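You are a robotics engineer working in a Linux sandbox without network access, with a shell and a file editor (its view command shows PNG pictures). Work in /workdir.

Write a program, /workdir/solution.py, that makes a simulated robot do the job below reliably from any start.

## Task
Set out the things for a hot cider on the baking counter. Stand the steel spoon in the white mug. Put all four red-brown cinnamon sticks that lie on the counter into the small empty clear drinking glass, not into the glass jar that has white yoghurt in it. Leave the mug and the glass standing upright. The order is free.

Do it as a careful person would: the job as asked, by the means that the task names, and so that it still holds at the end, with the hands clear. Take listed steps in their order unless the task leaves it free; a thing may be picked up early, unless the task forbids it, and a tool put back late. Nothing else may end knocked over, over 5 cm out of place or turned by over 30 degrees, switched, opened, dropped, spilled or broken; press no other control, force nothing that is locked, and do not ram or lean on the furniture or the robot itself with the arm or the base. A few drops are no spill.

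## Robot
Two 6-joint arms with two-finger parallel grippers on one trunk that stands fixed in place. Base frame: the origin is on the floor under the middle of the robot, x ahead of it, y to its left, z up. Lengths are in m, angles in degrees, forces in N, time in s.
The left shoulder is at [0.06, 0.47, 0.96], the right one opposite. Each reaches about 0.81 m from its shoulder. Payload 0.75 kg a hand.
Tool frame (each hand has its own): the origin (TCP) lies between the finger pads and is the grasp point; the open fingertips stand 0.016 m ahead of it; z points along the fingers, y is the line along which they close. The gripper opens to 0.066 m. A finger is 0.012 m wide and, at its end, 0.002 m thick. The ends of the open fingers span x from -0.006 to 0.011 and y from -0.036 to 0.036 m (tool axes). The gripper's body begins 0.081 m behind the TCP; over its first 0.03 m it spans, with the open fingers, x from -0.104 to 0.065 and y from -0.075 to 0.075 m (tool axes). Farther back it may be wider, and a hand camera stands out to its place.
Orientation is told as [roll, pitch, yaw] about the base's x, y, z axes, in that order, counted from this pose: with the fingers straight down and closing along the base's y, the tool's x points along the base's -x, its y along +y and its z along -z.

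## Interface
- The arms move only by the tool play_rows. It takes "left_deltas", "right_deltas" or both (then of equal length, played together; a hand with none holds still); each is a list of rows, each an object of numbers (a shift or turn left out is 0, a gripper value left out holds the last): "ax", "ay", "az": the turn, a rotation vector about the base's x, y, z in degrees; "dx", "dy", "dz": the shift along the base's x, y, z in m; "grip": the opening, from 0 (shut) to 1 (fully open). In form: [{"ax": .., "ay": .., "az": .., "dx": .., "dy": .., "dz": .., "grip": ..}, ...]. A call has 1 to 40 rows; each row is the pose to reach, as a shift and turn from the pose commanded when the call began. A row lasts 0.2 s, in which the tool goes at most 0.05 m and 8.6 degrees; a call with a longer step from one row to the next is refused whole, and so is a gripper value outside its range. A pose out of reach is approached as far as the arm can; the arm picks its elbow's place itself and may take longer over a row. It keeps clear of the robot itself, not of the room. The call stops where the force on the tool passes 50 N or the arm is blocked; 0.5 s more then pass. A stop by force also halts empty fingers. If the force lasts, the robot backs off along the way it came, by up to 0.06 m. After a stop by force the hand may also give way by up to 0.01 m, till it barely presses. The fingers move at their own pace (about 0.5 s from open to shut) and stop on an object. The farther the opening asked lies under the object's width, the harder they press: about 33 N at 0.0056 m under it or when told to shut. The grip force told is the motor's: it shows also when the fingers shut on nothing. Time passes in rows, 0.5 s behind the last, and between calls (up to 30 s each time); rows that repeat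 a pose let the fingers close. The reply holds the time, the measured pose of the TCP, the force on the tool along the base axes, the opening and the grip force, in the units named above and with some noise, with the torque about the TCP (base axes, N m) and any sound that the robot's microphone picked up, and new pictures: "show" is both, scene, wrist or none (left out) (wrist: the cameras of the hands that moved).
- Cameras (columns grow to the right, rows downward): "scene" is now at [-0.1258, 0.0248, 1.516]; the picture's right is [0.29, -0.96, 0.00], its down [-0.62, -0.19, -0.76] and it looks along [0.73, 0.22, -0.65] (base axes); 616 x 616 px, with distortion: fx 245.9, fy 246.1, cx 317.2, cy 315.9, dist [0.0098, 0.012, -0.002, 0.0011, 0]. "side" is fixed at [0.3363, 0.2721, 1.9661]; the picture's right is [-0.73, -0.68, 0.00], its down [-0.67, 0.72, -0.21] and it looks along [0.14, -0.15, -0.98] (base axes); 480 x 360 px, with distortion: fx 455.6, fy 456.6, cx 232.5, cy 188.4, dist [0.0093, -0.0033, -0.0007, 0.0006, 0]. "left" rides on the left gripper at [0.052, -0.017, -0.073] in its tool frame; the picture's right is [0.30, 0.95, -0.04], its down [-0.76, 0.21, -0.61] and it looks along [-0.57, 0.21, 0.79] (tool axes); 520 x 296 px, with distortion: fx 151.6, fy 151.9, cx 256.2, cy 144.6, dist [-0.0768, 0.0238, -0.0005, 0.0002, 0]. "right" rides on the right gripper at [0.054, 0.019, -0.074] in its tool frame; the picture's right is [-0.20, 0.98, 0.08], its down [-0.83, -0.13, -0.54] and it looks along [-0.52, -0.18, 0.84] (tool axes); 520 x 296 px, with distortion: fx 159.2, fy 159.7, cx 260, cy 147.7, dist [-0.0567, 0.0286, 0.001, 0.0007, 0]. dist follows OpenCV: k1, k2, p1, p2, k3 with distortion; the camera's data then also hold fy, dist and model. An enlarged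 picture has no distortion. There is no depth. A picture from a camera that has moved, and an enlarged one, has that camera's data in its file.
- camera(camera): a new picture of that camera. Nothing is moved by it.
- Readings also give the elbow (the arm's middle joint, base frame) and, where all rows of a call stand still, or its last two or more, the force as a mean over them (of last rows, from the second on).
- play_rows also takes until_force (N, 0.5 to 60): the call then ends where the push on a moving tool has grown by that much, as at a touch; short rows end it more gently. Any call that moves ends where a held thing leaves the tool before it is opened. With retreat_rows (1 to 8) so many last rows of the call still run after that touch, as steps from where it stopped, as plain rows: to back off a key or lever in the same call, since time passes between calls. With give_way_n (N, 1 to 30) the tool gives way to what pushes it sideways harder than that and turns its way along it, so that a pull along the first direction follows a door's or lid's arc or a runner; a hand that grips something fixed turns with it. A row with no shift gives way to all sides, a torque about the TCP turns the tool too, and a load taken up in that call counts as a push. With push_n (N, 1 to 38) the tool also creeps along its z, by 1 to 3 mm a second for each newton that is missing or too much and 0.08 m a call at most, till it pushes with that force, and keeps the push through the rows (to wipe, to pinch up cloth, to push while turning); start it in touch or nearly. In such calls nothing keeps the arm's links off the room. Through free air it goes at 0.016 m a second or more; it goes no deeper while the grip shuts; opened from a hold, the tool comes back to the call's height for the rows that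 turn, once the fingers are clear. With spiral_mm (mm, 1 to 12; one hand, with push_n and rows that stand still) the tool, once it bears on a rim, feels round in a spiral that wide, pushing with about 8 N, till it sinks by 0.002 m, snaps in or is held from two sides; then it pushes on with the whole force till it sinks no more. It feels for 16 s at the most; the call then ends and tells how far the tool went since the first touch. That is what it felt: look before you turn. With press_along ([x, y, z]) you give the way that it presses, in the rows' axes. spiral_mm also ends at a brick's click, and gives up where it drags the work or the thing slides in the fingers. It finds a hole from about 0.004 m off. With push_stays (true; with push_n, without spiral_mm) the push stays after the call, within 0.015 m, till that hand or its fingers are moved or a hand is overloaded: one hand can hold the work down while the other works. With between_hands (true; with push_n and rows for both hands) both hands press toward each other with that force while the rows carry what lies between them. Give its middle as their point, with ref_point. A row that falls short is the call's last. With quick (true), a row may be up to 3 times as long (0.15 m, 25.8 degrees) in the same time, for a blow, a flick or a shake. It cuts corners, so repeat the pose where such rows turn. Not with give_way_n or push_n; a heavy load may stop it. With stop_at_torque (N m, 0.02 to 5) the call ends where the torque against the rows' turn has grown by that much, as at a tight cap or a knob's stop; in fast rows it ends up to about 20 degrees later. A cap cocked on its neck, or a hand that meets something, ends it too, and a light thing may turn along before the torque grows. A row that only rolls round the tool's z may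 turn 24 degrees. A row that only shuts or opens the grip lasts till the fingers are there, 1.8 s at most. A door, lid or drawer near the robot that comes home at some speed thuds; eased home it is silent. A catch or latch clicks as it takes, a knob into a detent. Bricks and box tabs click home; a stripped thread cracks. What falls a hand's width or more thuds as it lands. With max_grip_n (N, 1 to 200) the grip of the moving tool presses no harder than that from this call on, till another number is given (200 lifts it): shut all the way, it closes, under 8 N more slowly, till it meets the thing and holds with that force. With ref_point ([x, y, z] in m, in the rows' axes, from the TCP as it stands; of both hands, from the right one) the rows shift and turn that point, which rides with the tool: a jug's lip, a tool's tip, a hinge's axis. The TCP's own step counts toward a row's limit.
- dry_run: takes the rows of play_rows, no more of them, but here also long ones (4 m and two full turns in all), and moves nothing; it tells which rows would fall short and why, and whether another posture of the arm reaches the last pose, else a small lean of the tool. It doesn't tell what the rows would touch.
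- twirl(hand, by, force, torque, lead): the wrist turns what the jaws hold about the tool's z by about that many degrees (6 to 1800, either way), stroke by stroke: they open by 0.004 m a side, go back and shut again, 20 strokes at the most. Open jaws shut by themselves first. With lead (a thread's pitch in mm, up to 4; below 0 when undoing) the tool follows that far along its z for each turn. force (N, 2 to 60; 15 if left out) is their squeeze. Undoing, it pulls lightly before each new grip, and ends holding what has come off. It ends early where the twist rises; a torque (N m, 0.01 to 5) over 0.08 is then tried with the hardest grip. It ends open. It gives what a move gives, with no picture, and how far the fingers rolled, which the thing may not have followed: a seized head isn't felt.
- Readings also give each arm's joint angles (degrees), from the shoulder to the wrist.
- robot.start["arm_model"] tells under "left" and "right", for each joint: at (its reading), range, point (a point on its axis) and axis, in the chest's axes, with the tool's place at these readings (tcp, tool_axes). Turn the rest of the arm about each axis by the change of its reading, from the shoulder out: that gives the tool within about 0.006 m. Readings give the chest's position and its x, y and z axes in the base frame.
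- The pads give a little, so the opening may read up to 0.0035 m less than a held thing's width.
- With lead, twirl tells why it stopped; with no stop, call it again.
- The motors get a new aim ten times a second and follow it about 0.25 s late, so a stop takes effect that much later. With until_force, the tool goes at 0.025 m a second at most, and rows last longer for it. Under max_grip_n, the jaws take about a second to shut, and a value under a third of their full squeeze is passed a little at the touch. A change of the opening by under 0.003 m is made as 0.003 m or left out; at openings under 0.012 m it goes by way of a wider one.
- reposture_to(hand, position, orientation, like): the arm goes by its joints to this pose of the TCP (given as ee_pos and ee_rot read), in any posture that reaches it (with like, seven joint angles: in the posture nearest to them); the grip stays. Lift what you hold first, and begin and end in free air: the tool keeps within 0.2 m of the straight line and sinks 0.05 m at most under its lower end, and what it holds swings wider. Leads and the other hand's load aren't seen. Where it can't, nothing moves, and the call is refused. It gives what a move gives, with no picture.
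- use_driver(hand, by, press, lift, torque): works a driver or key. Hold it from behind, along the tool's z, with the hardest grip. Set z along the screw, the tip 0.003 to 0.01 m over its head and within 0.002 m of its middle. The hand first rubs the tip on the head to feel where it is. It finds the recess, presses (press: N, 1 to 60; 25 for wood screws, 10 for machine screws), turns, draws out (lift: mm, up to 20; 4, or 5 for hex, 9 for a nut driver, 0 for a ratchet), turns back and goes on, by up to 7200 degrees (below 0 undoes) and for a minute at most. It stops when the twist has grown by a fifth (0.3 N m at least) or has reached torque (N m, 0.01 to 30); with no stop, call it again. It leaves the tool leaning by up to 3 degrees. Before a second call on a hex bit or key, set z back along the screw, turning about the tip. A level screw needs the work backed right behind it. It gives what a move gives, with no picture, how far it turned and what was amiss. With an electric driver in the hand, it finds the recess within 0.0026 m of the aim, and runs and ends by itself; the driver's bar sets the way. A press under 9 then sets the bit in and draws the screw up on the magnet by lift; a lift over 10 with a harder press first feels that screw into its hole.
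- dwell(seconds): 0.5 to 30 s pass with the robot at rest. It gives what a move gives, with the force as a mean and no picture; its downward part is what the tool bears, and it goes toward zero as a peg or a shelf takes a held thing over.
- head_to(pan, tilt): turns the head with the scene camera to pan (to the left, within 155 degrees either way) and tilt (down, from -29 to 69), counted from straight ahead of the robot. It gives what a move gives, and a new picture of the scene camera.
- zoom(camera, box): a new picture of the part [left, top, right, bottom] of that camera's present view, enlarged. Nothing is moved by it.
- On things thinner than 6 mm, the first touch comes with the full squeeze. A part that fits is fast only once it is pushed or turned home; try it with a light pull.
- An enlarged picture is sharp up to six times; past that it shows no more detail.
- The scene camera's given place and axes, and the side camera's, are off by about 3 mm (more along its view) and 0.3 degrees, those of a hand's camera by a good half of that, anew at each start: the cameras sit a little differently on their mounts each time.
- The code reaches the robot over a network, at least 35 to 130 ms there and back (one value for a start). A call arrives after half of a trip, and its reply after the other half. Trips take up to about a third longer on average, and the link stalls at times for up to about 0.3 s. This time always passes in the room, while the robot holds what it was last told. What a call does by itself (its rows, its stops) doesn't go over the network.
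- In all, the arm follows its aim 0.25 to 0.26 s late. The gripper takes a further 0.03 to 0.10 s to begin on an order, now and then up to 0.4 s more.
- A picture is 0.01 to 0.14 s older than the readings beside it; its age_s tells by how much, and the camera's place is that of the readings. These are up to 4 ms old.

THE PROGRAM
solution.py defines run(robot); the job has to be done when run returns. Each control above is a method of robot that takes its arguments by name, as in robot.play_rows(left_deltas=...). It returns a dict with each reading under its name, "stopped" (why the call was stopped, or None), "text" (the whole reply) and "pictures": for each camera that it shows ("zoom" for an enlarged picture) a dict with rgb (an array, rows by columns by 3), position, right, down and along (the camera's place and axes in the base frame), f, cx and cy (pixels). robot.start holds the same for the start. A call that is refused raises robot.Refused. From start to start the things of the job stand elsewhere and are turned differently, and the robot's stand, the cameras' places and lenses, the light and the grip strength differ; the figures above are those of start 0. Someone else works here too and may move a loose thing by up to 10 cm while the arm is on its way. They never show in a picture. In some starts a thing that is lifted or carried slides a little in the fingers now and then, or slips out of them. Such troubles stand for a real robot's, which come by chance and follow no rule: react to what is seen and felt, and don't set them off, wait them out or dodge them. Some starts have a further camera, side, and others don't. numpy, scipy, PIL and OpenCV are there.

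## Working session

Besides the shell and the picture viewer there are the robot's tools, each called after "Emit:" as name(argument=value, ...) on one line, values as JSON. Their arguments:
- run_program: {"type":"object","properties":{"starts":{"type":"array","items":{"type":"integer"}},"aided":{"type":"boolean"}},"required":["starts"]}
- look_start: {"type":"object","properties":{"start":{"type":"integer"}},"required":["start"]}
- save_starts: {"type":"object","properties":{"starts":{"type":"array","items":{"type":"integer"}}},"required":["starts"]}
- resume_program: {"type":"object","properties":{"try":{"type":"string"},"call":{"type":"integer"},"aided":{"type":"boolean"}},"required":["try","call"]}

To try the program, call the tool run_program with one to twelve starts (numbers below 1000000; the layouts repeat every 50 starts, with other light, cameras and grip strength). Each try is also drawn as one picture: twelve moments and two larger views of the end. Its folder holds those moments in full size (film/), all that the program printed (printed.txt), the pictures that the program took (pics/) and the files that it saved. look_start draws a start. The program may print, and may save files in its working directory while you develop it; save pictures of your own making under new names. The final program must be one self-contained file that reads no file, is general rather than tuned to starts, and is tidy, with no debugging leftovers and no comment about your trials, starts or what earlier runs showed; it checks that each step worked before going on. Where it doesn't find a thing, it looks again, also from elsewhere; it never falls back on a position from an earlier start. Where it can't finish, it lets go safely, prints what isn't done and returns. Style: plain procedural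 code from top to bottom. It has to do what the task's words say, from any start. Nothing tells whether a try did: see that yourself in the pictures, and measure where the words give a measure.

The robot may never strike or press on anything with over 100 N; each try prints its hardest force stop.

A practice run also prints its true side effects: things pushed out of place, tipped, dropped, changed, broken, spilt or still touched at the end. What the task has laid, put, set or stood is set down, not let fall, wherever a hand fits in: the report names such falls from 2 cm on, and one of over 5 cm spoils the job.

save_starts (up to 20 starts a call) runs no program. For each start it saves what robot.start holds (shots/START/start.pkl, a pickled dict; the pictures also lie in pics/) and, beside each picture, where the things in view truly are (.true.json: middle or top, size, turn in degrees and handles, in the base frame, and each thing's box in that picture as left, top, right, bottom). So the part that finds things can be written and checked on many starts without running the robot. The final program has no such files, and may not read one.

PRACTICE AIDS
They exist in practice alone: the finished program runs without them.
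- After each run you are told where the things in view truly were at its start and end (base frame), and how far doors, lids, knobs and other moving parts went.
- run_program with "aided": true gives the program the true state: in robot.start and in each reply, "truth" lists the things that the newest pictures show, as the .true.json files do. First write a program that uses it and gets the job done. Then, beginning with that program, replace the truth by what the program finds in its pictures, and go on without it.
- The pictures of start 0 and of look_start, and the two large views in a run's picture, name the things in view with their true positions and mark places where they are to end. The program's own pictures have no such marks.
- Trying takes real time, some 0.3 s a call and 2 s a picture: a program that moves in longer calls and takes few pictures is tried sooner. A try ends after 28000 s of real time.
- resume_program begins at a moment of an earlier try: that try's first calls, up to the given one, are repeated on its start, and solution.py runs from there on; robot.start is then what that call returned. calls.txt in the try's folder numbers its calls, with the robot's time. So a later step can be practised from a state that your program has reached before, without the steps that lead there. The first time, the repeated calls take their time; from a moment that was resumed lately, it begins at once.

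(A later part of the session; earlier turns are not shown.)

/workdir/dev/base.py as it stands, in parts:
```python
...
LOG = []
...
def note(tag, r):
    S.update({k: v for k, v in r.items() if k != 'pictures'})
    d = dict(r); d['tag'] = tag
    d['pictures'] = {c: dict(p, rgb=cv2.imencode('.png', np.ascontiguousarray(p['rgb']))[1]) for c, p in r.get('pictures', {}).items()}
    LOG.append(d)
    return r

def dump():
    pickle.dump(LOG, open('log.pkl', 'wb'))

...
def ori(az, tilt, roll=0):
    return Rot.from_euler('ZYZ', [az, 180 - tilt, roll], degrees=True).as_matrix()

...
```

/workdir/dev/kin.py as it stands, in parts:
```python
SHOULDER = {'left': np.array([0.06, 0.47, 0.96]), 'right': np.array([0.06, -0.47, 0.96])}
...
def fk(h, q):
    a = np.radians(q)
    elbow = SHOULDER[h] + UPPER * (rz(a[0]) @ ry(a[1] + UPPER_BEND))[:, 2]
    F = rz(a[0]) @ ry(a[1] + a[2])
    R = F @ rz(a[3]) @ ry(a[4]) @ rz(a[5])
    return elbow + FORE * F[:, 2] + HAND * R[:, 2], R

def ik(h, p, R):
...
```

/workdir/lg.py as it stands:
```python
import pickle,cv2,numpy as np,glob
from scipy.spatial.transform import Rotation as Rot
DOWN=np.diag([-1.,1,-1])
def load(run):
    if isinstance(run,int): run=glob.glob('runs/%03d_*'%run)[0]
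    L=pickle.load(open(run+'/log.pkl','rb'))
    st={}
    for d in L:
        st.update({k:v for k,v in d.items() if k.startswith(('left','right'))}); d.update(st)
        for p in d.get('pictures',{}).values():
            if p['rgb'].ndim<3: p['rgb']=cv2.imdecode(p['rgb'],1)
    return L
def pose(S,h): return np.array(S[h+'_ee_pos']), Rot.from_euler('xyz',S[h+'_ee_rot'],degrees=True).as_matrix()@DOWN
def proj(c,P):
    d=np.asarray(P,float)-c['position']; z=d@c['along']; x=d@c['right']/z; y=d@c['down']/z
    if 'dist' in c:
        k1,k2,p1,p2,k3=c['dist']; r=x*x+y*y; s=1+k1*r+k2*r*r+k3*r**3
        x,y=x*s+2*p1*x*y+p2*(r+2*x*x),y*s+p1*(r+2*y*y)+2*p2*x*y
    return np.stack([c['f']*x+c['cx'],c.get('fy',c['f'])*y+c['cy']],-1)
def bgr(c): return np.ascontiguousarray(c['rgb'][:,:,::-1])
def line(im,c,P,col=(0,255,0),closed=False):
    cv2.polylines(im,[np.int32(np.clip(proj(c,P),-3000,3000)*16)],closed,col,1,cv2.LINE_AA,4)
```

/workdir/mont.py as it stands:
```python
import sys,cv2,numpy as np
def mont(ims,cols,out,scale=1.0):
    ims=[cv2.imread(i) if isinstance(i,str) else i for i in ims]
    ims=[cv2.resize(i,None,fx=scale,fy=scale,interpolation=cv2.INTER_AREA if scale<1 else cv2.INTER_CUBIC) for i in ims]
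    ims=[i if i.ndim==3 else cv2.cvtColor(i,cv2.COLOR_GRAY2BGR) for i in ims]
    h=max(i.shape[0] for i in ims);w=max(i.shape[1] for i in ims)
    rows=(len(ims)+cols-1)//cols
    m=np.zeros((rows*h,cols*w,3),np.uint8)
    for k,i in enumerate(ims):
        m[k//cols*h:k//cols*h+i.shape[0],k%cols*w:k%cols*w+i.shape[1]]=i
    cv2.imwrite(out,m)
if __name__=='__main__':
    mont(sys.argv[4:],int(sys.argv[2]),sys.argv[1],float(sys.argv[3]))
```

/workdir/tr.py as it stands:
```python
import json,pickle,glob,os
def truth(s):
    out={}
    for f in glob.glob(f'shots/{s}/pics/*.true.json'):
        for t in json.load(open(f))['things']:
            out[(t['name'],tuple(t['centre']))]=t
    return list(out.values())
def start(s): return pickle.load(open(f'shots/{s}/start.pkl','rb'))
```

```bash
cd /workdir; python3 - <<'E'
from lg import *
from tr import *
from scipy.optimize import least_squares
import itertools
np.set_printoptions(suppress=True,linewidth=200)
for s in range(20):
    d=start(s); o=''
    for h in('left','right'):
        c=d['pictures'][h]; p,R=pose(d,h)
        T=[t for t in json.load(open(f'shots/{s}/pics/000_{h}.true.json'))['things'] if 'box' in t and t['box'][2]-t['box'][0]<60 and t['box'][0]>0 and t['box'][2]<520 and t['box'][1]>0 and t['box'][3]<296]
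        if len(T)<2: o+=' '*50; continue
        P=np.array([t['centre'] for t in T]); u=np.array([np.reshape(t['box'],(2,2)).mean(0) for t in T])
        f=lambda w:(proj(c,p+(P-p)@Rot.from_rotvec(R@w,degrees=True).as_matrix())-u).ravel()
        r=least_squares(f,np.zeros(3),loss='soft_l1')
        o+=f'{h} {len(T)} {np.round(r.x,1)} res {np.abs(r.fun).mean():.1f}'.ljust(50)
    print(s,o)
L=load(2)
for d in L:
    if d['tag'] in('h1','hz1'): print(d['truth'][:3])
E
```

```text
0 left 3 [-4.8 -0.2  3.1] res 1.7                                                                     
1 left 9 [ 2.5 -4.4  4.7] res 4.3                   right 2 [ 9.  -0.1  0.7] res 3.4                  
2 left 11 [ 5.8  2.3 -1.1] res 1.7                  right 6 [-3.6 -3.1 -0.6] res 2.6                  
3 left 9 [-0.7 -1.6 -1.1] res 1.9                   right 4 [ 2.9 -2.2  0.9] res 2.7                  
4 left 8 [ 1.5 -4.  -1.8] res 2.2                   right 4 [ 0.6 -1.4 -3.4] res 7.3                  
5 left 9 [ 4.  -0.   5.6] res 1.1                   right 2 [-1.5 -0.2 -0.5] res 3.1                  
6 left 8 [ 0.7  0.5 -2.2] res 1.3                   right 3 [-6.7  1.5  1.5] res 3.4                  
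7 left 7 [ 3.  -0.9 -6.1] res 1.5                   right 4 [ 7.2 -1.5 -1.1] res 0.9                  
8 left 11 [ 4.1  4.4 -0.6] res 2.3                  right 3 [ 0.7 -1.2  2.6] res 2.6                  
9 left 5 [ 2.  -0.1 -1.9] res 1.5                   right 8 [-0.3 -0.8 -0.2] res 1.1                  
10 left 4 [ 1.2  1.2 -1.6] res 0.6                   right 6 [ 0.3 -1.5 -3.4] res 2.0                  
11 left 4 [ 1.8  1.2 -2. ] res 1.4                   right 7 [-0.2 -1.   2.5] res 3.3                  
12 left 6 [2.3 0.6 0.6] res 0.6                      right 3 [ 2.9 -1.   5.3] res 0.6                  
13 left 9 [-3.2  1.6  1.8] res 1.6                   right 8 [-1.3 -3.   6.5] res 1.8                  
14 left 3 [ 2.9  2.1 -1.8] res 6.7                   right 4 [ 4.7 -0.6  3. ] res 4.5                  
15 left 5 [ 2.3  0.1 -3.6] res 1.4                   right 5 [ 2.7 -3.6 -0.1] res 0.8                  
16 left 4 [ 3.6  2.2 -0.3] res 2.0                   right 8 [ 1.5 -2.1 -4.6] res 3.2                  
17 left 7 [1.  0.2 1. ] res 4.4                      right 8 [-1.1  0.5  1.4] res 4.0                  
18 left 9 [-1.5 -1.  -0.4] res 1.8                   right 6 [ 0.3 -1.4 -2.3] res 1.1                  
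19 left 8 [ 4.3  2.1 -1.3] res 0.6                   right 10 [-3.  -1.4 -6.5] res 2.1                 
[{'name': 'spoon', 'centre': [0.332, -0.218, 0.907], 'size': [0.197, 0.04, 0.008], 'yaw': -112.0, 'tilt': 0, 'foot_top_z': [0.903, 0.911]}, {'name': 'mug', 'centre': [0.475, -0.057, 0.953], 'size': [0.127, 0.085, 0.1], 'yaw': 95.0, 'tilt': 0, 'foot_top_z': [0.903, 1.003], 'handles': [[0.47, -0.001, 0.96]]}, {'name': 'cinnamon stick', 'centre': [0.355, 0.147, 0.908], 'size': [0.073, 0.011, 0.01], 'yaw': -116.0, 'tilt': 0, 'foot_top_z': [0.903, 0.914]}]
[{'name': 'spoon', 'centre': [0.332, -0.218, 0.907], 'size': [0.197, 0.04, 0.008], 'yaw': -112.0, 'tilt': 0, 'foot_top_z': [0.903, 0.911]}, {'name': 'mug', 'centre': [0.475, -0.057, 0.953], 'size': [0.127, 0.085, 0.1], 'yaw': 95.0, 'tilt': 0, 'foot_top_z': [0.903, 1.003], 'handles': [[0.47, -0.001, 0.96]]}, {'name': 'cinnamon stick', 'centre': [0.355, 0.147, 0.908], 'size': [0.073, 0.011, 0.01], 'yaw': -116.0, 'tilt': 0, 'foot_top_z': [0.903, 0.914]}]
```

```bash
cd /workdir; cat > dev/plan0.py <<'E'

HAND_BALLS = np.array(
    [[x, y, -0.095, 0.017] for x in (-0.008, 0.014) for y in (-0.064, -0.035, 0.0, 0.035, 0.064)]
    + [[x, y, -0.05, 0.016] for x in (-0.017, 0.017) for y in (-0.03, 0.03)]
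    + [[0.056, y, -0.083, 0.015] for y in (-0.018, 0.018)]
    + [[-0.085, y, -0.118, 0.031] for y in (-0.006, 0.006)]
    + [[-0.045, 0, -0.135, 0.02], [0, 0, -0.13, 0.035], [0, 0, -0.165, 0.037], [0, 0, -0.2, 0.042]])
LOW = np.array([-170, -100, 24, -168, 14, -168])
HIGH = np.array([170, 67, 172, 168, 122, 168])

def reach(h, p, R):
    q = ik(h, p, R)
    return q if q is not None and np.all(q > LOW) and np.all(q < HIGH) else None

def strain(q):
    return (max(0, 50 - q[2]) / 15) ** 2 + (max(0, 30 - q[4]) / 12) ** 2 + (max(0, abs(q[5]) - 150) / 18) ** 2 + (max(0, abs(q[3]) - 120) / 40) ** 2 + (max(0, q[4] - 110) / 12) ** 2 + (max(0, q[2] - 155) / 12) ** 2

def clearance(p, R, obs):
    P = p + HAND_BALLS[:, :3] @ R.T
    side = np.linalg.norm(P[:, None, :2] - obs[None, :, :2], axis=2) - obs[:, 2]
    up = P[:, None, 2] - obs[:, 3]
    d = np.where((side > 0) & (up > 0), np.hypot(side, up), np.maximum(side, up))
    return (d - HAND_BALLS[:, 3:]).min()

def cost(h, ps, R, obs):
    qs = [reach(h, p, R) for p in ps]
    if any(q is None for q in qs): return np.inf
    c = clearance(ps[0], R, obs)
    return max(map(strain, qs)) + (max(0, 0.03 - c) / 0.01) ** 2

UP = np.array([0, 0, 1.0])
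def heading(v): return np.degrees(np.arctan2(v[1], v[0]))
def unit(a): return np.array([np.cos(np.radians(a)), np.sin(np.radians(a)), 0])

def plan_truth(T):
    mug = min((t for t in T if t['name'] == 'mug'), key=lambda t: abs(t['centre'][1]))
    glass = [t for t in T if t['name'] == 'glass'][0]
    spoon = [t for t in T if t['name'] == 'spoon'][0]
    z0 = glass['foot_top_z'][0]
    mc = np.array(mug['centre']) - unit(mug['yaw']) * (mug['size'][0] - mug['size'][1]) / 2
    G = np.array([*glass['centre'][:2], glass['size'][0] / 2, glass['foot_top_z'][1]])
    M = np.array([*mc[:2], mug['size'][1] / 2, mug['foot_top_z'][1]]); H = np.array([*mug['handles'][0][:2], 0.012, M[3] - 0.01])
    out = []
    def place(h, C, obs, tilts, dz, hover):
        o = []
        for az in range(-110, 111, 5):
            for tilt, pen in tilts:
                p = np.array([C[0], C[1], C[3] + dz]); R = ori(az, tilt, 180)
                o.append((cost(h, [p, p + hover * UP], R, obs) + pen + (az / 100) ** 2, az, tilt, p))
        return min(o, key=lambda x: x[0])
    pl = {h: place(h, G, np.array([M, H]), [(t, ((t - 30) / 12) ** 2) for t in range(30, 66, 5)], -0.01, 0.09) for h in SHOULDER}
    for t in T:
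        if t['name'] != 'cinnamon stick': continue
        o = []
        for h in SHOULDER:
            for az in (t['yaw'], t['yaw'] + 180):
                for tilt in (45, 38, 30):
                    R = ori(az, tilt); tip = np.array([*t['centre'][:2], z0]) - unit(az) * (t['size'][0] / 2 - 0.012)
                    p = tip - R @ [0.0055, 0, 0.016]
                    o.append((cost(h, [p, p + 0.06 * UP], R, np.array([G, M, H])) + pl[h][0] + ((45 - tilt) / 10) ** 2, h, az, tilt, p, pl[h]))
        out.append(min(o, key=lambda x: x[0]))
    o = []
    for h in SHOULDER:
        for tilt in range(-25, 46, 5):
            az = spoon['yaw']; R = ori(az, tilt); tip = np.array([*spoon['centre'][:2], z0]) - unit(az) * (0.135 - spoon['size'][0] / 2)
            p = tip - R @ [0.0055 * np.sign(tilt), 0, 0.016]
            c = cost(h, [p, p + 0.06 * UP], R, np.array([G, M, H]))
            if c < np.inf:
                b = place(h, M, np.array([G, H]), [(90 - tilt - l, ((l - 15) / 12) ** 2) for l in (5, 15, 22)], 0.035, 0.12)
                o.append((c + b[0] + ((tilt - 15) / 20) ** 2, h, az, tilt, p, b))
    out.append(min(o, key=lambda x: x[0]))
    return out, G, M, z0
E
cat > t1.py <<'E'
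from tr import *
for f in('base','kin','plan0'): exec(open(f'dev/{f}.py').read())
for s in range(20):
    o,G,M,z0=plan_truth(truth(s))
    print(s,' | '.join(f"{c:.1f} {h[0]} {(az+180)%360-180:.0f}/{t} >{b[1]}/{b[2]}" for c,h,az,t,p,b in o))
E
time python3 t1.py
```

```text
0 0.7 l 0/45 >5/40 | 0.7 l 74/45 >5/40 | 1.5 l -27/38 >5/40 | 1.2 l -22/38 >5/40 | inf l -94/35 >-110/50
1 2.1 l 59/45 >-25/40 | 1.6 l 8/45 >-25/40 | 3.0 l -23/38 >-25/40 | 2.7 l -46/38 >-25/40 | inf r 88/-25 >-110/110
2 0.0 l -116/45 >-5/30 | 0.0 l -107/45 >-5/30 | 2.0 l -54/38 >-5/30 | 0.1 l -29/45 >-5/30 | 0.4 r -112/15 >0/60
3 0.0 l 29/45 >0/30 | 0.0 l 14/45 >0/30 | 1.8 l -61/38 >0/30 | 0.0 l -78/45 >0/30 | 1.1 r -86/5 >25/80
4 2.3 l -83/45 >-20/45 | 3.8 l -28/38 >-20/45 | 2.3 l 15/45 >-20/45 | 2.8 l -50/38 >-20/45 | 0.1 r 88/15 >20/60
5 0.1 l 11/45 >-10/30 | 0.1 l -13/45 >-10/30 | 0.1 l 13/45 >-10/30 | 0.1 l 15/45 >-10/30 | 0.1 r 93/10 >15/65
6 1.7 l -88/45 >-55/40 | 1.7 l -115/45 >-55/40 | 1.7 l -152/45 >-55/40 | 1.7 l -85/45 >-55/40 | 0.1 r -85/10 >20/65
7 0.0 l 21/45 >0/30 | 0.0 l -12/45 >0/30 | 0.0 l -72/45 >0/30 | 18.9 l -100/38 >0/30 | 0.0 r 82/15 >5/60
8 21.6 l -80/38 >0/30 | 0.0 l -81/45 >0/30 | 0.0 l -71/45 >0/30 | 0.5 l -52/38 >0/30 | 1.5 r 92/5 >25/80
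9 1.6 l -62/38 >-15/40 | 0.9 l 18/45 >-15/40 | 3.5 l -34/30 >-15/40 | 0.9 l -71/45 >-15/40 | 0.0 r 94/15 >0/60
10 3.9 r 96/45 >20/50 | 6.6 r 105/45 >20/50 | inf l 162/45 >-110/30 | 4.2 r 3/45 >20/50 | 0.0 r 78/15 >-5/60
11 0.9 l -44/38 >-15/35 | 1.2 l 52/45 >-15/35 | 0.3 l 30/45 >-15/35 | inf l 106/45 >-15/35 | 0.0 r 95/15 >0/60
12 0.0 l 11/45 >0/30 | 1.1 l -61/38 >0/30 | 1.2 l -15/38 >0/30 | 0.0 l -86/45 >0/30 | 0.1 r 77/10 >25/65
13 3.1 l -129/45 >-25/50 | 3.1 l 19/45 >-25/50 | 3.1 l -9/45 >-25/50 | 3.8 l -58/38 >-25/50 | 0.0 r 95/15 >0/60
14 5.2 l -7/45 >-15/55 | 5.2 l -9/45 >-15/55 | inf l 63/45 >-15/55 | 6.3 l -91/45 >-15/55 | 0.8 r -106/5 >50/70
15 0.0 l -33/45 >0/30 | 0.0 l 22/45 >0/30 | 0.0 l -63/45 >0/30 | 0.4 l -66/45 >0/30 | 0.0 r 77/15 >0/60
16 3.6 l -132/45 >-30/50 | 3.6 l -11/45 >-30/50 | 3.6 l 15/45 >-30/50 | 3.6 l -84/45 >-30/50 | 0.0 r -88/15 >0/60
17 6.2 l -110/30 >-15/40 | 0.8 l 43/45 >-15/40 | 0.8 l -118/45 >-15/40 | inf l 57/45 >-15/40 | 0.1 r -97/10 >10/65
18 1.8 l -61/38 >-10/30 | 0.4 l -56/45 >-10/30 | 0.1 l 40/45 >-10/30 | 0.8 l -123/45 >-10/30 | 0.1 r -92/10 >20/65
19 0.9 l 51/45 >-15/35 | 0.3 l 25/45 >-15/35 | 0.3 l 7/45 >-15/35 | 8.0 l -83/45 >-15/35 | 0.1 r -104/15 >0/60
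real	0m2.905s
user	0m3.006s
sys	0m0.045s
```

```bash
cd /workdir; cat > dev/e3.py <<'E'

CMD, WAY = {}, {}
SLACK = np.array([0.25, 1.5, 1.0, 0.3, 0.4, 0.2])
def play(robot, h, targets, grip=None, tag='play', step=0.04, **kw):
    qs = [CMD[h]]
    for q in targets:
        a = qs[-1]; n = 1
        while True:
            seg = [a + (q - a) * i / n for i in range(n + 1)]
            ps = [fk(h, x) for x in seg]
            if np.abs(q - a).max() / n < 10 and all(np.linalg.norm(u[0] - v[0]) < step and np.degrees(Rot.from_matrix(u[1] @ v[1].T).magnitude()) < 8 for u, v in zip(ps, ps[1:])): break
            n += 1
        qs += seg[1:]
    qs = qs[1:]
    while qs:
        part, qs = qs[:40], qs[40:]
        p0, R0 = fk(h, CMD[h]); rows = []; prev = CMD[h]
        for q in part:
            p, R = fk(h, q)
            r = dict(zip(['dx', 'dy', 'dz', 'ax', 'ay', 'az'], map(float, np.r_[p - p0, Rot.from_matrix(R @ R0.T).as_rotvec(degrees=True)])))
            if grip is not None: r['grip'] = grip
            rows.append(r)
            WAY[h] = np.clip(WAY[h] + (q - prev) / (SLACK / 2), -1, 1); prev = q
        r = note(tag, robot.play_rows(**{h + '_deltas': rows}, **kw))
        CMD[h] = np.array(part[-1]); LOG[-1].update(cmd=CMD[h], h=h, path=part, way=WAY[h])
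        if r['stopped']: print('STOP', r['stopped'])
    return r

def settle(robot, h, p, R, tol=0.002):
    q = ik(h, p, R); errs = []
    for i in range(5):
        e = pose(h)[0] - p; errs.append(round(1000 * np.linalg.norm(e), 1))
        if np.linalg.norm(e) < tol or i == 4: break
        d = q - ik(h, *pose(h))
        d[np.abs(d) < [0.08, 0.1, 0.12, 0.4, 0.25, 0.6]] = 0
        play(robot, h, [CMD[h] + d + (np.sign(d) - WAY[h]) * (d != 0) * SLACK / 2], tag='settle')
    print('settle', h, *errs)

def zoom_at(robot, tag, name, P, half):
    c = CAM[name]
    d = np.asarray(P) - c['position']; z = d @ c['along']
    u = np.array([c['f'] * (d @ c['right']) / z + c['cx'], c['f'] * (d @ c['down']) / z + c['cy']])
    H, W = c['rgb'].shape[:2]
    s = np.array([W / H, 1]) * half * c['f'] / z
    return note(tag, robot.zoom(camera=name, box=[int(x) for x in np.clip(np.r_[u - s, u + s], 0, [W, H, W, H])]))

CAM = {}
def via(h, q):
    return ik(h, SHOULDER[h] + unit(q[0]) * 0.36 + 0.2 * UP, ori(q[0], 25))

def run(robot):
    np.set_printoptions(suppress=True, linewidth=200)
    note('start', robot.start)
    try:
        PARK = {h: ik(h, SHOULDER[h] + [0.24, 0, 0.24], ori(0, 0)) for h in SHOULDER}
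        for h in SHOULDER:
            CMD[h] = ik(h, *pose(h)); WAY[h] = np.zeros(6)
            play(robot, h, [PARK[h]])
        r = note('head', robot.head_to(pan=0, tilt=40)); CAM['scene'] = r['pictures']['scene']
        T = r['truth']
        o, G, M, z0 = plan_truth(T)
        for i, y in enumerate([0.42, 0.0, -0.42]):
            zoom_at(robot, 'tile%d' % i, 'scene', [0.55, y, 0.92], 0.27)
        zoom_at(robot, 'glass', 'scene', [*G[:2], z0 + 0.05], 0.11)
        zoom_at(robot, 'mug', 'scene', [*M[:2], z0 + 0.05], 0.13)
        zoom_at(robot, 'spoon', 'scene', [t for t in T if t['name'] == 'spoon'][0]['centre'], 0.15)
        ok = [x for x in o[:-1] if x[0] < 7][:2]
        for k, (c, h, az, tilt, p, b) in enumerate(ok + [o[-1]]):
            if c > 7: continue
            kind = 'spoon' if k == len(ok) else 'stick'
            R = ori(az, tilt)
            q = ik(h, p + 0.07 * UP, R); hi = ik(h, p + 0.16 * UP - 0.04 * unit(q[0]), R)
            play(robot, h, [via(h, q), hi, q], grip=0.5)
            for dz in (0.07, 0.022):
                play(robot, h, [CMD[h] + ik(h, p + dz * UP, R) - ik(h, p + 0.07 * UP, R)])
                settle(robot, h, p + dz * UP, R)
                note('%s_hand_%d' % (kind, dz * 1000), robot.camera(camera=h))
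            zoom_at(robot, kind + '_scene', 'scene', p, 0.12)
            play(robot, h, [q, hi, via(h, q)])
            if k == 0: continue
            R = ori(b[1], b[2], 180); p = b[3]
            hs = (0.09, 0.045) if kind == 'stick' else (0.12, 0.03)
            q = ik(h, p + hs[0] * UP, R); hi = ik(h, p + (hs[0] + 0.04) * UP - 0.1 * unit(q[0]), R)
            v = via(h, q); v[5] = q[5]; hi[5] = q[5]
            play(robot, h, [v, hi, q], grip=0.15)
            for dz in hs:
                play(robot, h, [CMD[h] + ik(h, p + dz * UP, R) - ik(h, p + hs[0] * UP, R)])
                settle(robot, h, p + dz * UP, R)
                CAM[h] = note('%s_put_%d' % (kind, dz * 1000), robot.camera(camera=h))['pictures'][h]
                if kind == 'stick': zoom_at(robot, 'putzoom_%d' % (dz * 1000), h, p, 0.06)
            zoom_at(robot, kind + '_putscene', 'scene', p, 0.12)
            play(robot, h, [q, hi, v, PARK[h]])
    finally:
        dump()
E
cat dev/base.py dev/kin.py dev/plan0.py dev/e3.py > solution.py
```

```text
(no output)
```

Emit:
run_program(starts=[4], aided=true)

```text
start 4: the program ran to its end; ended at 88 s after 70 calls; force stops 0; side effects: none; picture: runs/004_start4/film.png
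truly, at the start (base frame, m): spoon middle [0.381, -0.196, 0.905], turned 88.0 degrees; mug middle [0.558, -0.062, 0.948], turned -87.0 degrees; cinnamon stick middle [0.365, 0.131, 0.907], turned 97.0 degrees; glass middle [0.602, 0.088, 0.949], turned -170.0 degrees; cinnamon stick middle [0.378, 0.208, 0.907], turned -28.0 degrees; cinnamon stick middle [0.47, 0.213, 0.907], turned 15.0 degrees; cinnamon stick middle [0.455, -0.034, 0.907], turned -50.0 degrees; apple ring middle [0.492, -0.376, 0.917], turned 56.0 degrees; fruit dryer dial middle [0.617, -0.53, 1.104], turned to 0.0 degrees (shut 0.0, open 90.0); apple ring middle [0.531, -0.318, 0.917], turned 56.0 degrees; apple board middle [0.531, -0.318, 0.907], turned -124.0 degrees; fruit dryer door middle [0.623, -0.625, 0.99], turned to 0.0 degrees (shut 0.0, open 110.0); pastry brush middle [0.413, 0.392, 0.907], turned -118.0 degrees; apple ring middle [0.571, -0.259, 0.917], turned 56.0 degrees
truly, at the end (base frame, m): spoon middle [0.381, -0.196, 0.905], turned 88.0 degrees; mug middle [0.558, -0.062, 0.948], turned -87.0 degrees; cinnamon stick middle [0.365, 0.131, 0.907], turned 97.0 degrees; glass middle [0.602, 0.088, 0.949], turned -170.0 degrees; cinnamon stick middle [0.378, 0.208, 0.907], turned -28.0 degrees; cinnamon stick middle [0.47, 0.213, 0.907], turned 15.0 degrees; cinnamon stick middle [0.455, -0.034, 0.907], turned -50.0 degrees; pastry brush middle [0.413, 0.392, 0.907], turned -118.0 degrees; fruit dryer dial middle [0.617, -0.53, 1.104], turned to 0.0 degrees (shut 0.0, open 90.0); apple ring middle [0.492, -0.376, 0.917], turned 56.0 degrees; apple ring middle [0.531, -0.318, 0.917], turned 56.0 degrees; oil dish middle [0.564, 0.388, 0.92], turned 107.0 degrees;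 apple board middle [0.531, -0.318, 0.907], turned -124.0 degrees; flour bowl middle [0.572, 0.565, 0.927], turned 108.0 degrees; fruit dryer door middle [0.623, -0.625, 0.99], turned to 0.0 degrees (shut 0.0, open 110.0); rice bowl middle [0.533, 0.701, 0.932], turned 58.0 degrees
truly, parts that move: fruit dryer dial turns from 0 (shut) to 90 (open) degrees: 0 at the start, 0 to 0 on the way, 0 at the end; fruit dryer door turns from 0 (shut) to 110 (open) degrees: 0 at the start, 0 to 0 on the way, 0 at the end; blender dial turns from 0 (shut) to 70 (open) degrees: 0 at the start, 0 to 0 on the way, 0 at the end; top pan drawer slides from 0 (shut) to 418 (open) mm: 0 at the start, 0 to 0 on the way, 0 at the end; blender whisk turns from 0 (shut) to 360 (open) degrees: -0 at the start, -0 to -0 on the way, -0 at the end; yoghurt maker dial turns from 0 (shut) to 90 (open) degrees: 0 at the start, 0 to 0 on the way, 0 at the end; yoghurt maker door turns from 0 (shut) to 110 (open) degrees: 0 at the start, 0 to 0 on the way, 0 at the end
settle left 10.1 2.9 3.1 1.6
settle left 19.2 2.2 3.9 0.9
settle left 10.2 1.3
settle left 1.4
settle left 6.2 10.6 2.2 1.1
settle left 5.0 11.6 3.3 3.8 5.1
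settle right 5.8 1.8
settle right 2.6 1.4
settle right 8.0 9.7 3.1 4.1 1.1
settle right 5.6 4.8 3.4 3.4 1.4
```

```bash
cd /workdir; cat > show.py <<'E'
import sys,re
from lg import *
from mont import mont
# show.py out cols scale regex runs...
ims=[]
for r in sys.argv[5:]:
    for i,d in enumerate(load(int(r))):
        if re.search(sys.argv[4],'%s#%d#'%(d['tag'],i)):
            for c in d['pictures'].values():
                im=bgr(c); cv2.putText(im,f"{r}:{i} {d['tag']}",(4,16),0,0.55,(0,255,255),1); ims.append(im)
mont(ims,int(sys.argv[2]),sys.argv[1],float(sys.argv[3]))
E
python3 show.py v/a.png 3 1 'hand|put_|putzoom' 4; python3 show.py v/b.png 4 0.7 'tile|scene' 4
```

```text
(no output)
```

View /workdir/v/a.png

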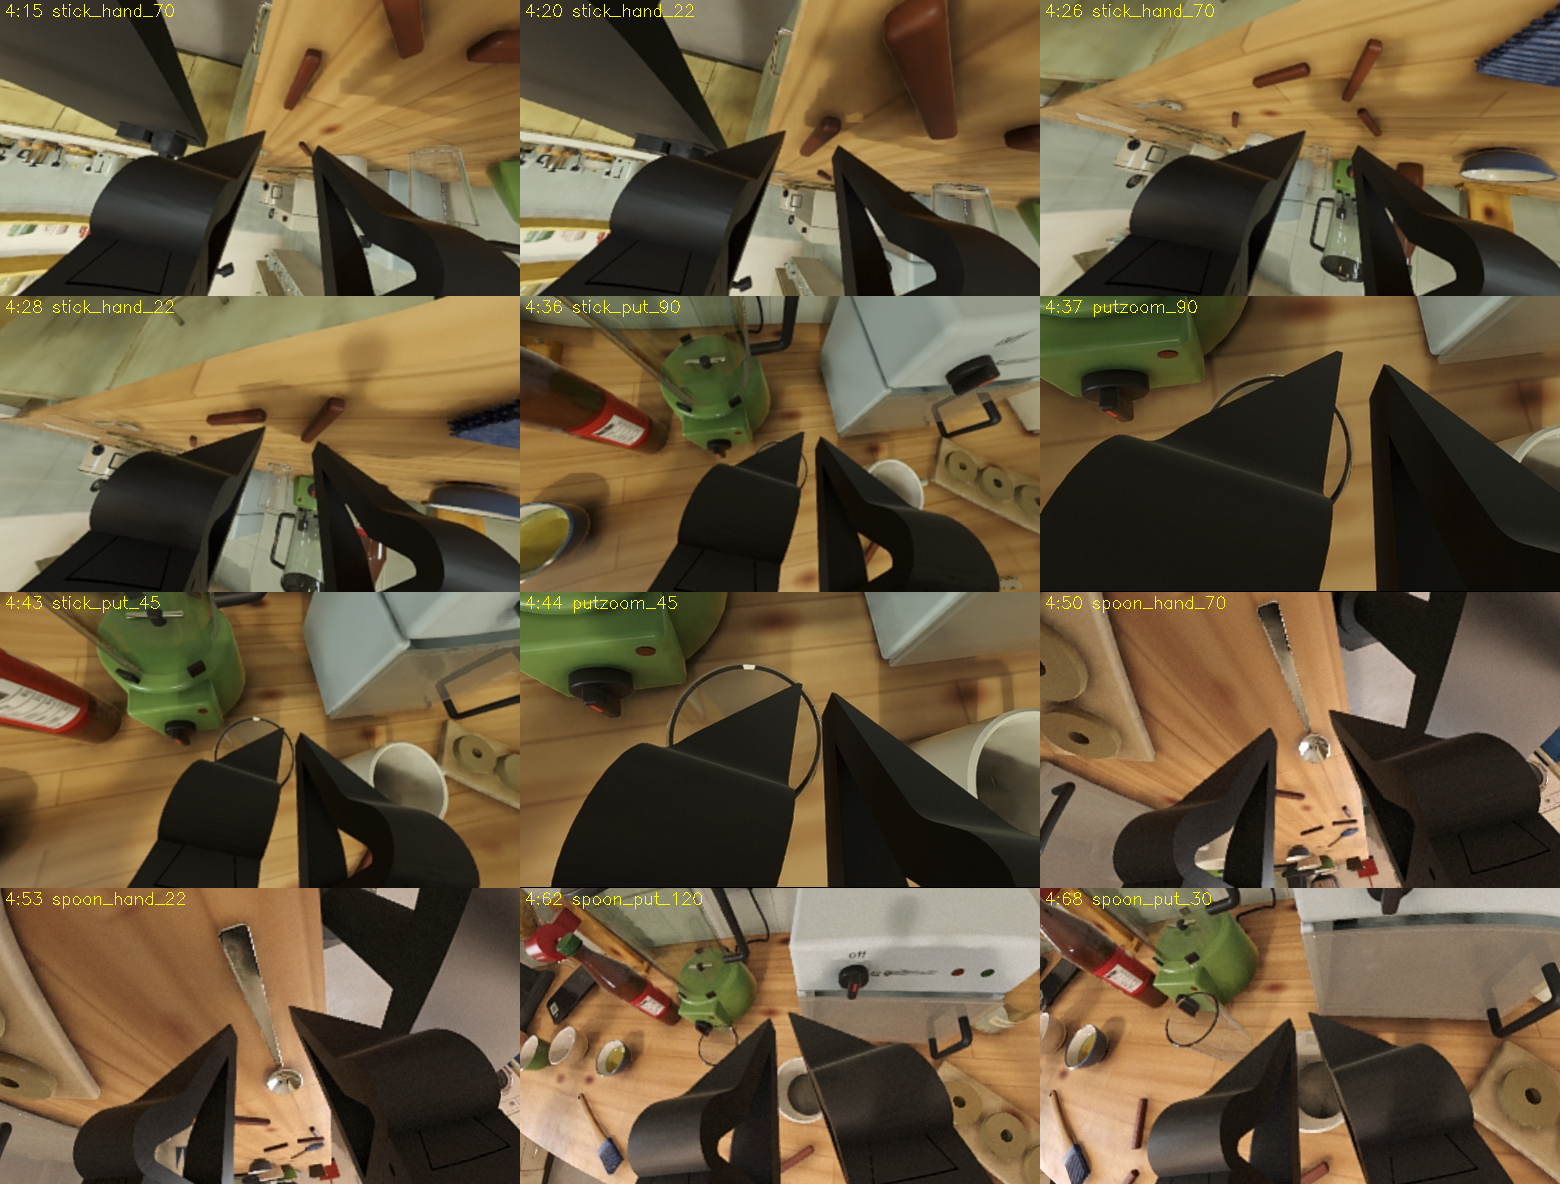

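View /workdir/v/b.png

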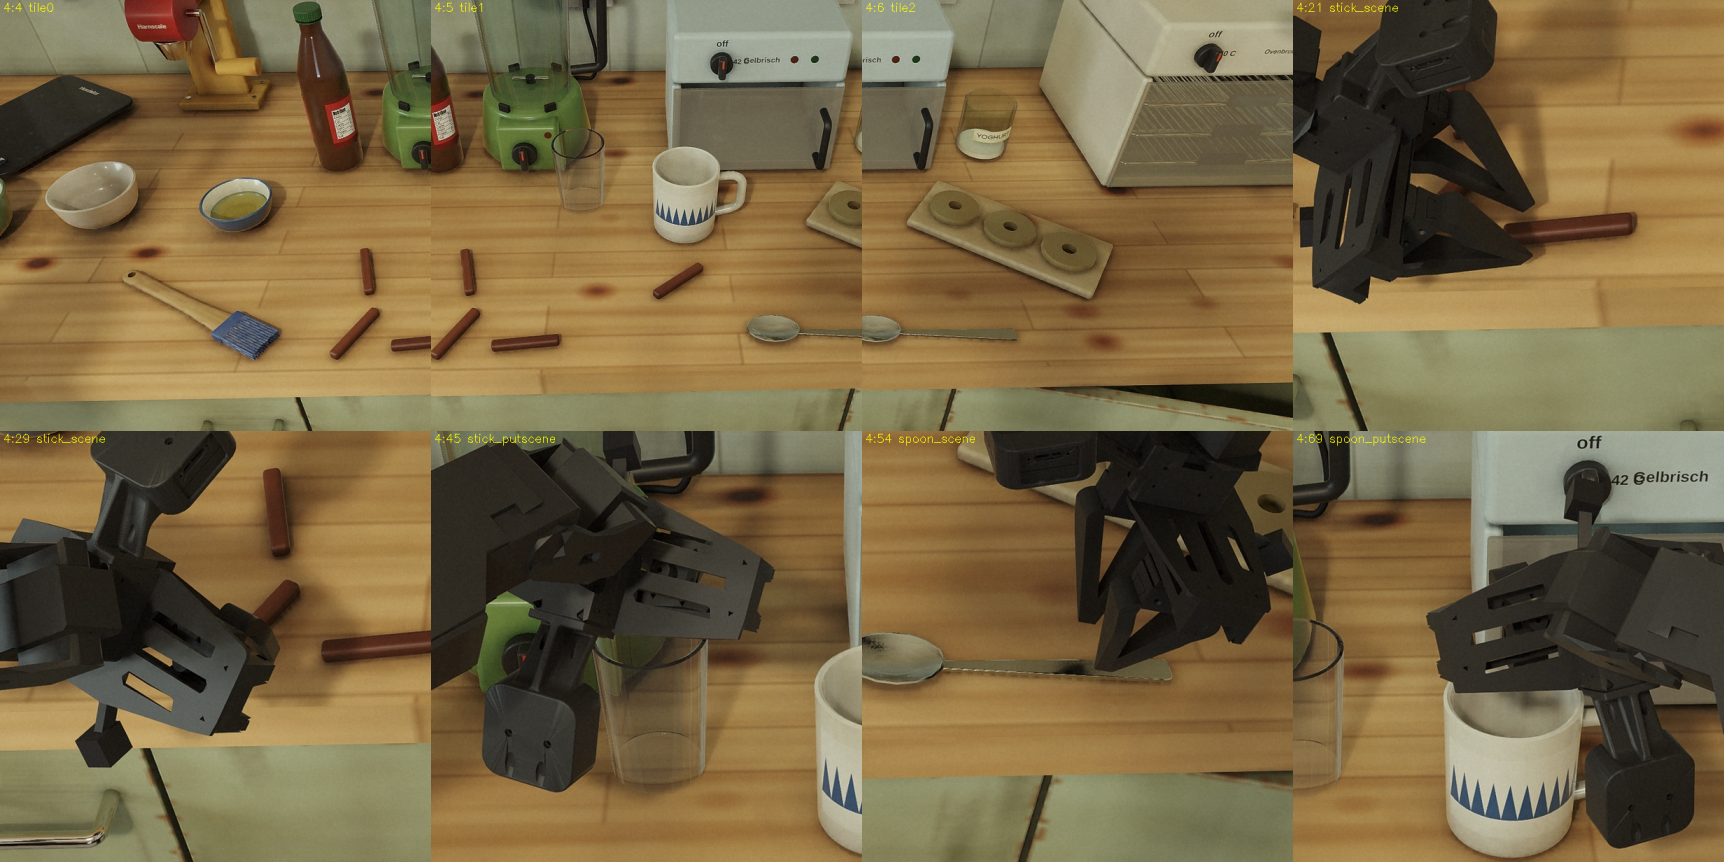

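```bash
cd /workdir; cat > dev/vis0.py <<'E'
import numpy as np, cv2
from scipy.spatial.transform import Rotation as Rot

def axes(cam):
    return np.array([cam['right'], cam['down'], cam['along']]).T

def project(cam, P):
    d = (np.asarray(P, float) - cam['position']) @ axes(cam)
    x, y = d[..., 0] / np.maximum(d[..., 2], 1e-3), d[..., 1] / np.maximum(d[..., 2], 1e-3)
    return np.stack([cam['f'] * x + cam['cx'], cam['f'] * y + cam['cy']], -1)

def rays(cam, px):
    px = np.asarray(px, float)
    d = np.stack([(px[..., 0] - cam['cx']) / cam['f'], (px[..., 1] - cam['cy']) / cam['f'], np.ones(px.shape[:-1])], -1)
    return d @ axes(cam).T

def on_level(cam, px, z):
    d = rays(cam, px)
    return cam['position'] + d * ((z - cam['position'][2]) / np.minimum(d[..., 2:], -1e-3))

def pinhole(cam):
    cam = dict(cam)
    if 'dist' in cam:
        K = np.array([[cam['f'], 0, cam['cx']], [0, cam.get('fy', cam['f']), cam['cy']], [0, 0, 1]])
        K2 = K.copy(); K2[1, 1] = cam['f']
        cam['rgb'] = cv2.undistort(np.ascontiguousarray(cam['rgb']), K, np.asarray(cam.pop('dist'), float), None, K2)
    return cam

def sample(img, px):
    px = np.asarray(px, np.float32)
    return cv2.remap(img, px[..., 0], px[..., 1], cv2.INTER_LINEAR)

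CELL = 0.001
X0, X1, Y0, Y1 = 0.15, 0.95, -0.7, 0.7
def grid(z):
    x, y = np.meshgrid(np.arange(X1, X0, -CELL), np.arange(Y1, Y0, -CELL), indexing='ij')
    return np.stack([x, y, np.full_like(x, z)], -1)
def cell(P):
    return np.stack([(Y1 - P[..., 1]) / CELL, (X1 - P[..., 0]) / CELL], -1)

def mosaic(tiles, z):
    P = grid(z); out = np.zeros(P.shape, np.float32); wsum = np.zeros(P.shape[:2], np.float32)
    for c in tiles:
        u = project(c, P); H, W = c['rgb'].shape[:2]
        w = np.clip(np.minimum(np.minimum(u[..., 0], W - 1 - u[..., 0]), np.minimum(u[..., 1], H - 1 - u[..., 1])), 0, 50).astype(np.float32)
        out += sample(c['rgb'], u) * w[..., None]; wsum += w
    return out / np.maximum(wsum, 1e-6)[..., None]

def blur(a, s):
    return cv2.GaussianBlur(np.asarray(a, np.float32), (0, 0), s)

def tones(rgb, s=1.0):
    l = np.log(blur(rgb, s) + 4)
    return l[..., 1], l[..., 0] - l[..., 1], l[..., 1] - l[..., 2]

def wood_mask(rgb, where):
    v, rg, gb = tones(rgb)
    seed = where & (rg > 0.1) & (gb > 0.2) & (v > np.log(45))
    v0, rg0, gb0 = (np.median(a[seed]) for a in (v, rg, gb))
    return (rg > rg0 - 0.11) & (rg < rg0 + 0.45) & (gb > gb0 * 0.68) & (v > v0 - 0.65)

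def grain(gray, mask, s):
    m = mask.astype(np.float32)
    mean = lambda a, k: blur(a * m, k) / (blur(m, k) + 1e-4)
    d = mean(gray, s) - mean(gray, 3 * s)
    return d / np.sqrt(mean(d * d, 5 * s) + 0.01 ** 2)

def moved(cam, pivot, x):
    D = Rot.from_rotvec(x[3:]).as_matrix()
    A = D @ axes(cam)
    return dict(cam, position=pivot + x[:3] + D @ (cam['position'] - pivot), right=A[:, 0], down=A[:, 1], along=A[:, 2])

def shrink(cam, k):
    return dict(cam, rgb=cv2.resize(cam['rgb'], None, fx=1 / k, fy=1 / k, interpolation=cv2.INTER_AREA), f=cam['f'] / k, cx=(cam['cx'] + 0.5) / k - 0.5, cy=(cam['cy'] + 0.5) / k - 0.5)

def align(cam, pivot, top, wood, z, x0=None, dbg=None):
    ref = np.log(top[..., 1] + 4)
    def setup(k):
        c = shrink(cam, k); H, W = c['rgb'].shape[:2]
        px = np.stack(np.meshgrid(np.arange(W), np.arange(H)), -1)
        seen = sample(wood.astype(np.float32), cell(on_level(c, px, z))) > 0.5
        m = cv2.erode(wood_mask(c['rgb'], seen).astype(np.uint8), np.ones((3, 3))) > 0
        wf = wood.astype(np.float32)
        return c, px, m, np.log(c['rgb'][..., 1].astype(np.float32) + 4), np.dstack([blur(ref * wf, 0.6 * k) / (blur(wf, 0.6 * k) + 1e-4), wf])
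    def compare(lv, x, s):
        c, px, m, gray, r = lv
        c = moved(c, pivot, x); P = on_level(c, px, z)
        pred = sample(r, cell(P)); mm = m & (pred[..., 1] > 0.99)
        return c, P, mm, grain(gray, mm, s), grain(pred[..., 0], mm, s)
    def refine(lv, x, s, n):
        for _ in range(n):
            c, P, mm, a, b = compare(lv, x, s)
            mm = cv2.erode(mm.astype(np.uint8), np.ones((3, 3))) > 0
            if mm.sum() < 50: return x, 0, None
            gy, gx = np.gradient((a + b) / 2)
            P = P[mm]; d = (P - c['position']) @ axes(c); gx, gy = gx[mm], gy[mm]
            g = (np.stack([gx, gy, -(gx * d[:, 0] + gy * d[:, 1]) / d[:, 2]], -1) * (c['f'] / d[:, 2:])) @ axes(c).T
            J = np.hstack([g, np.cross(P - pivot - x[:3], g)])
            e = (a - b)[mm]; w = 1 / (1 + (e / 0.6) ** 2) / (0.5 ** 2 * 12 * s * s)
            prior = np.diag(1 / np.array([0.012] * 3 + [0.07] * 3) ** 2)
            A = J.T @ (J * w[:, None]) + prior
            x = x + np.linalg.solve(A, J.T @ (w * e) - prior @ x) * 1.3
        if dbg is not None: dbg[:] = [a * mm, b * mm]
        return x, np.corrcoef(a[mm], b[mm])[0, 1], np.linalg.inv(A)
    lv = setup(4)
    if x0 is None:
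        cands = []
        for w in np.stack(np.meshgrid(*[np.radians([-7.5, -4.5, -1.5, 1.5, 4.5, 7.5])] * 3), -1).reshape(-1, 3):
            x = np.r_[0, 0, 0, w]; _, _, mm, a, b = compare(lv, x, 1.3)
            cands.append(((a * b)[mm].sum(), x))
        cands = [x for _, x in sorted(cands, key=lambda c: -c[0])[:8]]
    else: cands = [x0]
    x = max((refine(lv, x, 1.0, 12) for x in cands), key=lambda r: r[1])[0]
    x = refine(setup(2), x, 1.0, 12)[0]
    return refine(setup(1), x, 1.2, 10)
E
cat > t2.py <<'E'
import sys,time
from lg import *
from mont import mont
exec(open('dev/kin.py').read()); exec(open('dev/vis0.py').read())
np.set_printoptions(suppress=True,linewidth=200)
for run in map(int,sys.argv[1:]):
    L=load(run); z=[t for t in L[0]['truth'] if t['name']=='glass'][0]['foot_top_z'][0]
    top=mosaic([d['pictures']['zoom'] for d in L if d['tag'].startswith('tile')],z)
    wood=cv2.erode(wood_mask(top,np.ones(top.shape[:2],bool)).astype(np.uint8),np.ones((7,7)))>0
    cv2.imwrite('v/top.png',(top*(0.4+0.6*wood[...,None]))[:,:,::-1]); ims=[]; res=[]
    for d in L[1:]:
        for h in('left','right'):
            if h in d['pictures']:
                p,R=pose(d,h); dbg=[]; t=time.time(); c=pinhole(d['pictures'][h])
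                x,cc,C=align(c,p,top,wood,z,dbg=dbg)
                if C is None: continue
                res.append((h,ik(h,p,R),x,cc,C))
                print(d['tag'].ljust(14),h[0],np.round(ik(h,p,R)),'dp',np.round(x[:3]*1000),'w',np.round(np.degrees(x[3:]),1),'tool',np.round(R.T@x[:3]*1000),np.round(np.degrees(R.T@x[3:]),1),'cc %.2f'%cc,'sd %.1f %.1f'%(1000*np.sqrt(np.trace(C[:3,:3])),np.degrees(np.sqrt(np.trace(C[3:,3:])))))
                ims.append(np.uint8(np.clip(np.dstack([dbg[0],dbg[0],dbg[1]])*50+128,0,255)))
    pickle.dump(res,open(f'v/al{run}.pkl','wb'))
    mont(ims,3,'v/a.png',0.8)
E
time python3 t2.py 4
```

```text
stick_hand_70  l [-31.   0. 116. -51.  46.  83.] dp [-8. -6. -8.] w [ 2.9 -3.5 -0.4] tool [ 2. -9.  9.] [-2.4  2.4  3. ] cc 0.84 sd 0.2 0.1
stick_hand_22  l [-30.   5. 121. -60.  40.  95.] dp [-7. -1. -5.] w [ 2.9  3.4 -0.3] tool [ 4. -7.  3.] [ 2.3  3.3 -1.9] cc 0.40 sd 0.2 0.1
stick_hand_70  l [-46. -13. 127.  21.  31. -33.] dp [ -7. -19.   7.] w [-0.5 -4.1 -3.3] tool [ -6. -20.  -4.] [ 0.9 -3.9  3.6] cc 0.81 sd 0.2 0.1
stick_hand_22  l [-46.  -9. 133.  30.  22. -43.] dp [-11. -20.   6.] w [-0.9 -3.3 -4.2] tool [ -4. -22.  -5.] [ 2.  -3.3  3.8] cc 0.73 sd 0.2 0.1
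stick_put_90   l [-39.  38.  40.  16.  60. 158.] dp [ -7. -16.   8.] w [ 0.9 -4.8 -0.6] tool [ 5. 17. -6.] [1.4 4.2 2.2] cc 0.79 sd 0.3 0.1
stick_put_45   l [-39.  37.  51.  17.  50. 155.] dp [ -8. -17.   7.] w [ 0.8 -4.7 -1.4] tool [ 4. 19. -6.] [0.7 4.2 2.7] cc 0.80 sd 0.2 0.0
spoon_hand_70  r [ 29.   3. 102.  14.  68. -63.] dp [ 0. -6.  0.] w [-0.4  1.8  2.4] tool [ 6. -0. -2.] [-2.4  0.5 -1.8] cc 0.77 sd 0.2 0.1
spoon_hand_22  r [ 29.   6. 108.  15.  60. -66.] dp [ 0. -4. -0.] w [-0.3  1.9  2.4] tool [ 4. -0. -1.] [-2.5  0.4 -1.8] cc 0.69 sd 0.1 0.1
spoon_put_120  r [  48.   30.   48.  -32.   49. -143.] dp [ 6. -7. -7.] w [-2.8  1.2 -0.3] tool [-5.  8.  6.] [-1.3 -2.1 -1.8] cc 0.61 sd 0.6 0.1
spoon_put_30   r [  48.   29.   68.  -44.   35. -127.] dp [ 7. -8. -6.] w [-2.8  0.6 -0.8] tool [-3. 10.  6.] [-1.9 -1.6 -1.7] cc 0.66 sd 0.3 0.1[ WARN:0@0.590] global loadsave.cpp:1063 imwrite_ Unsupported depth image for selected encoder is fallbacked to CV_8U.

real	0m6.818s
user	0m6.906s
sys	0m0.247s
```

View /workdir/v/a.png

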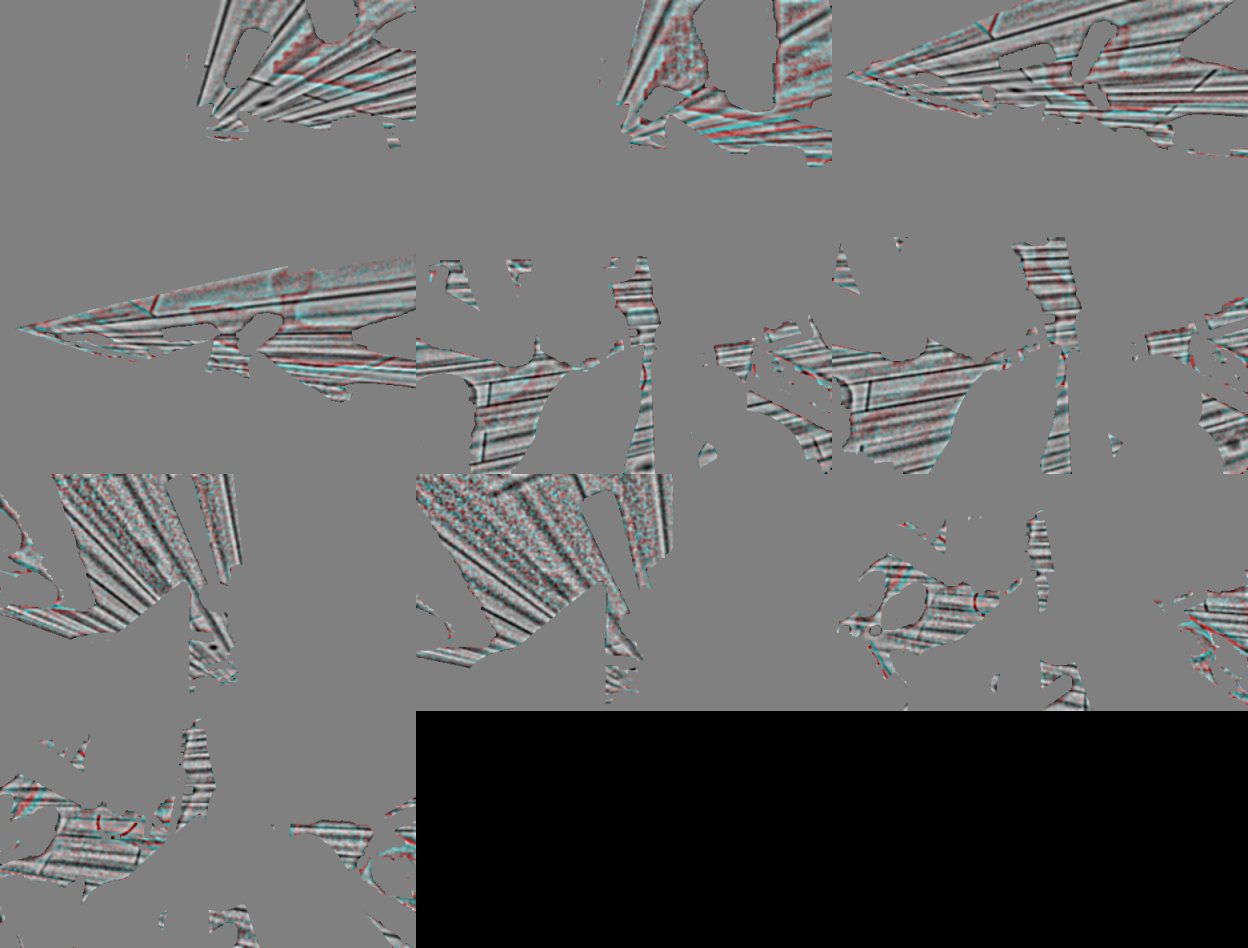

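```bash
cd /workdir; sed -i "s/^    print('settle', h, \*errs)/    pass/" dev/e3.py; cat dev/base.py dev/kin.py dev/plan0.py dev/e3.py > solution.py
```

```text
(no output)
```

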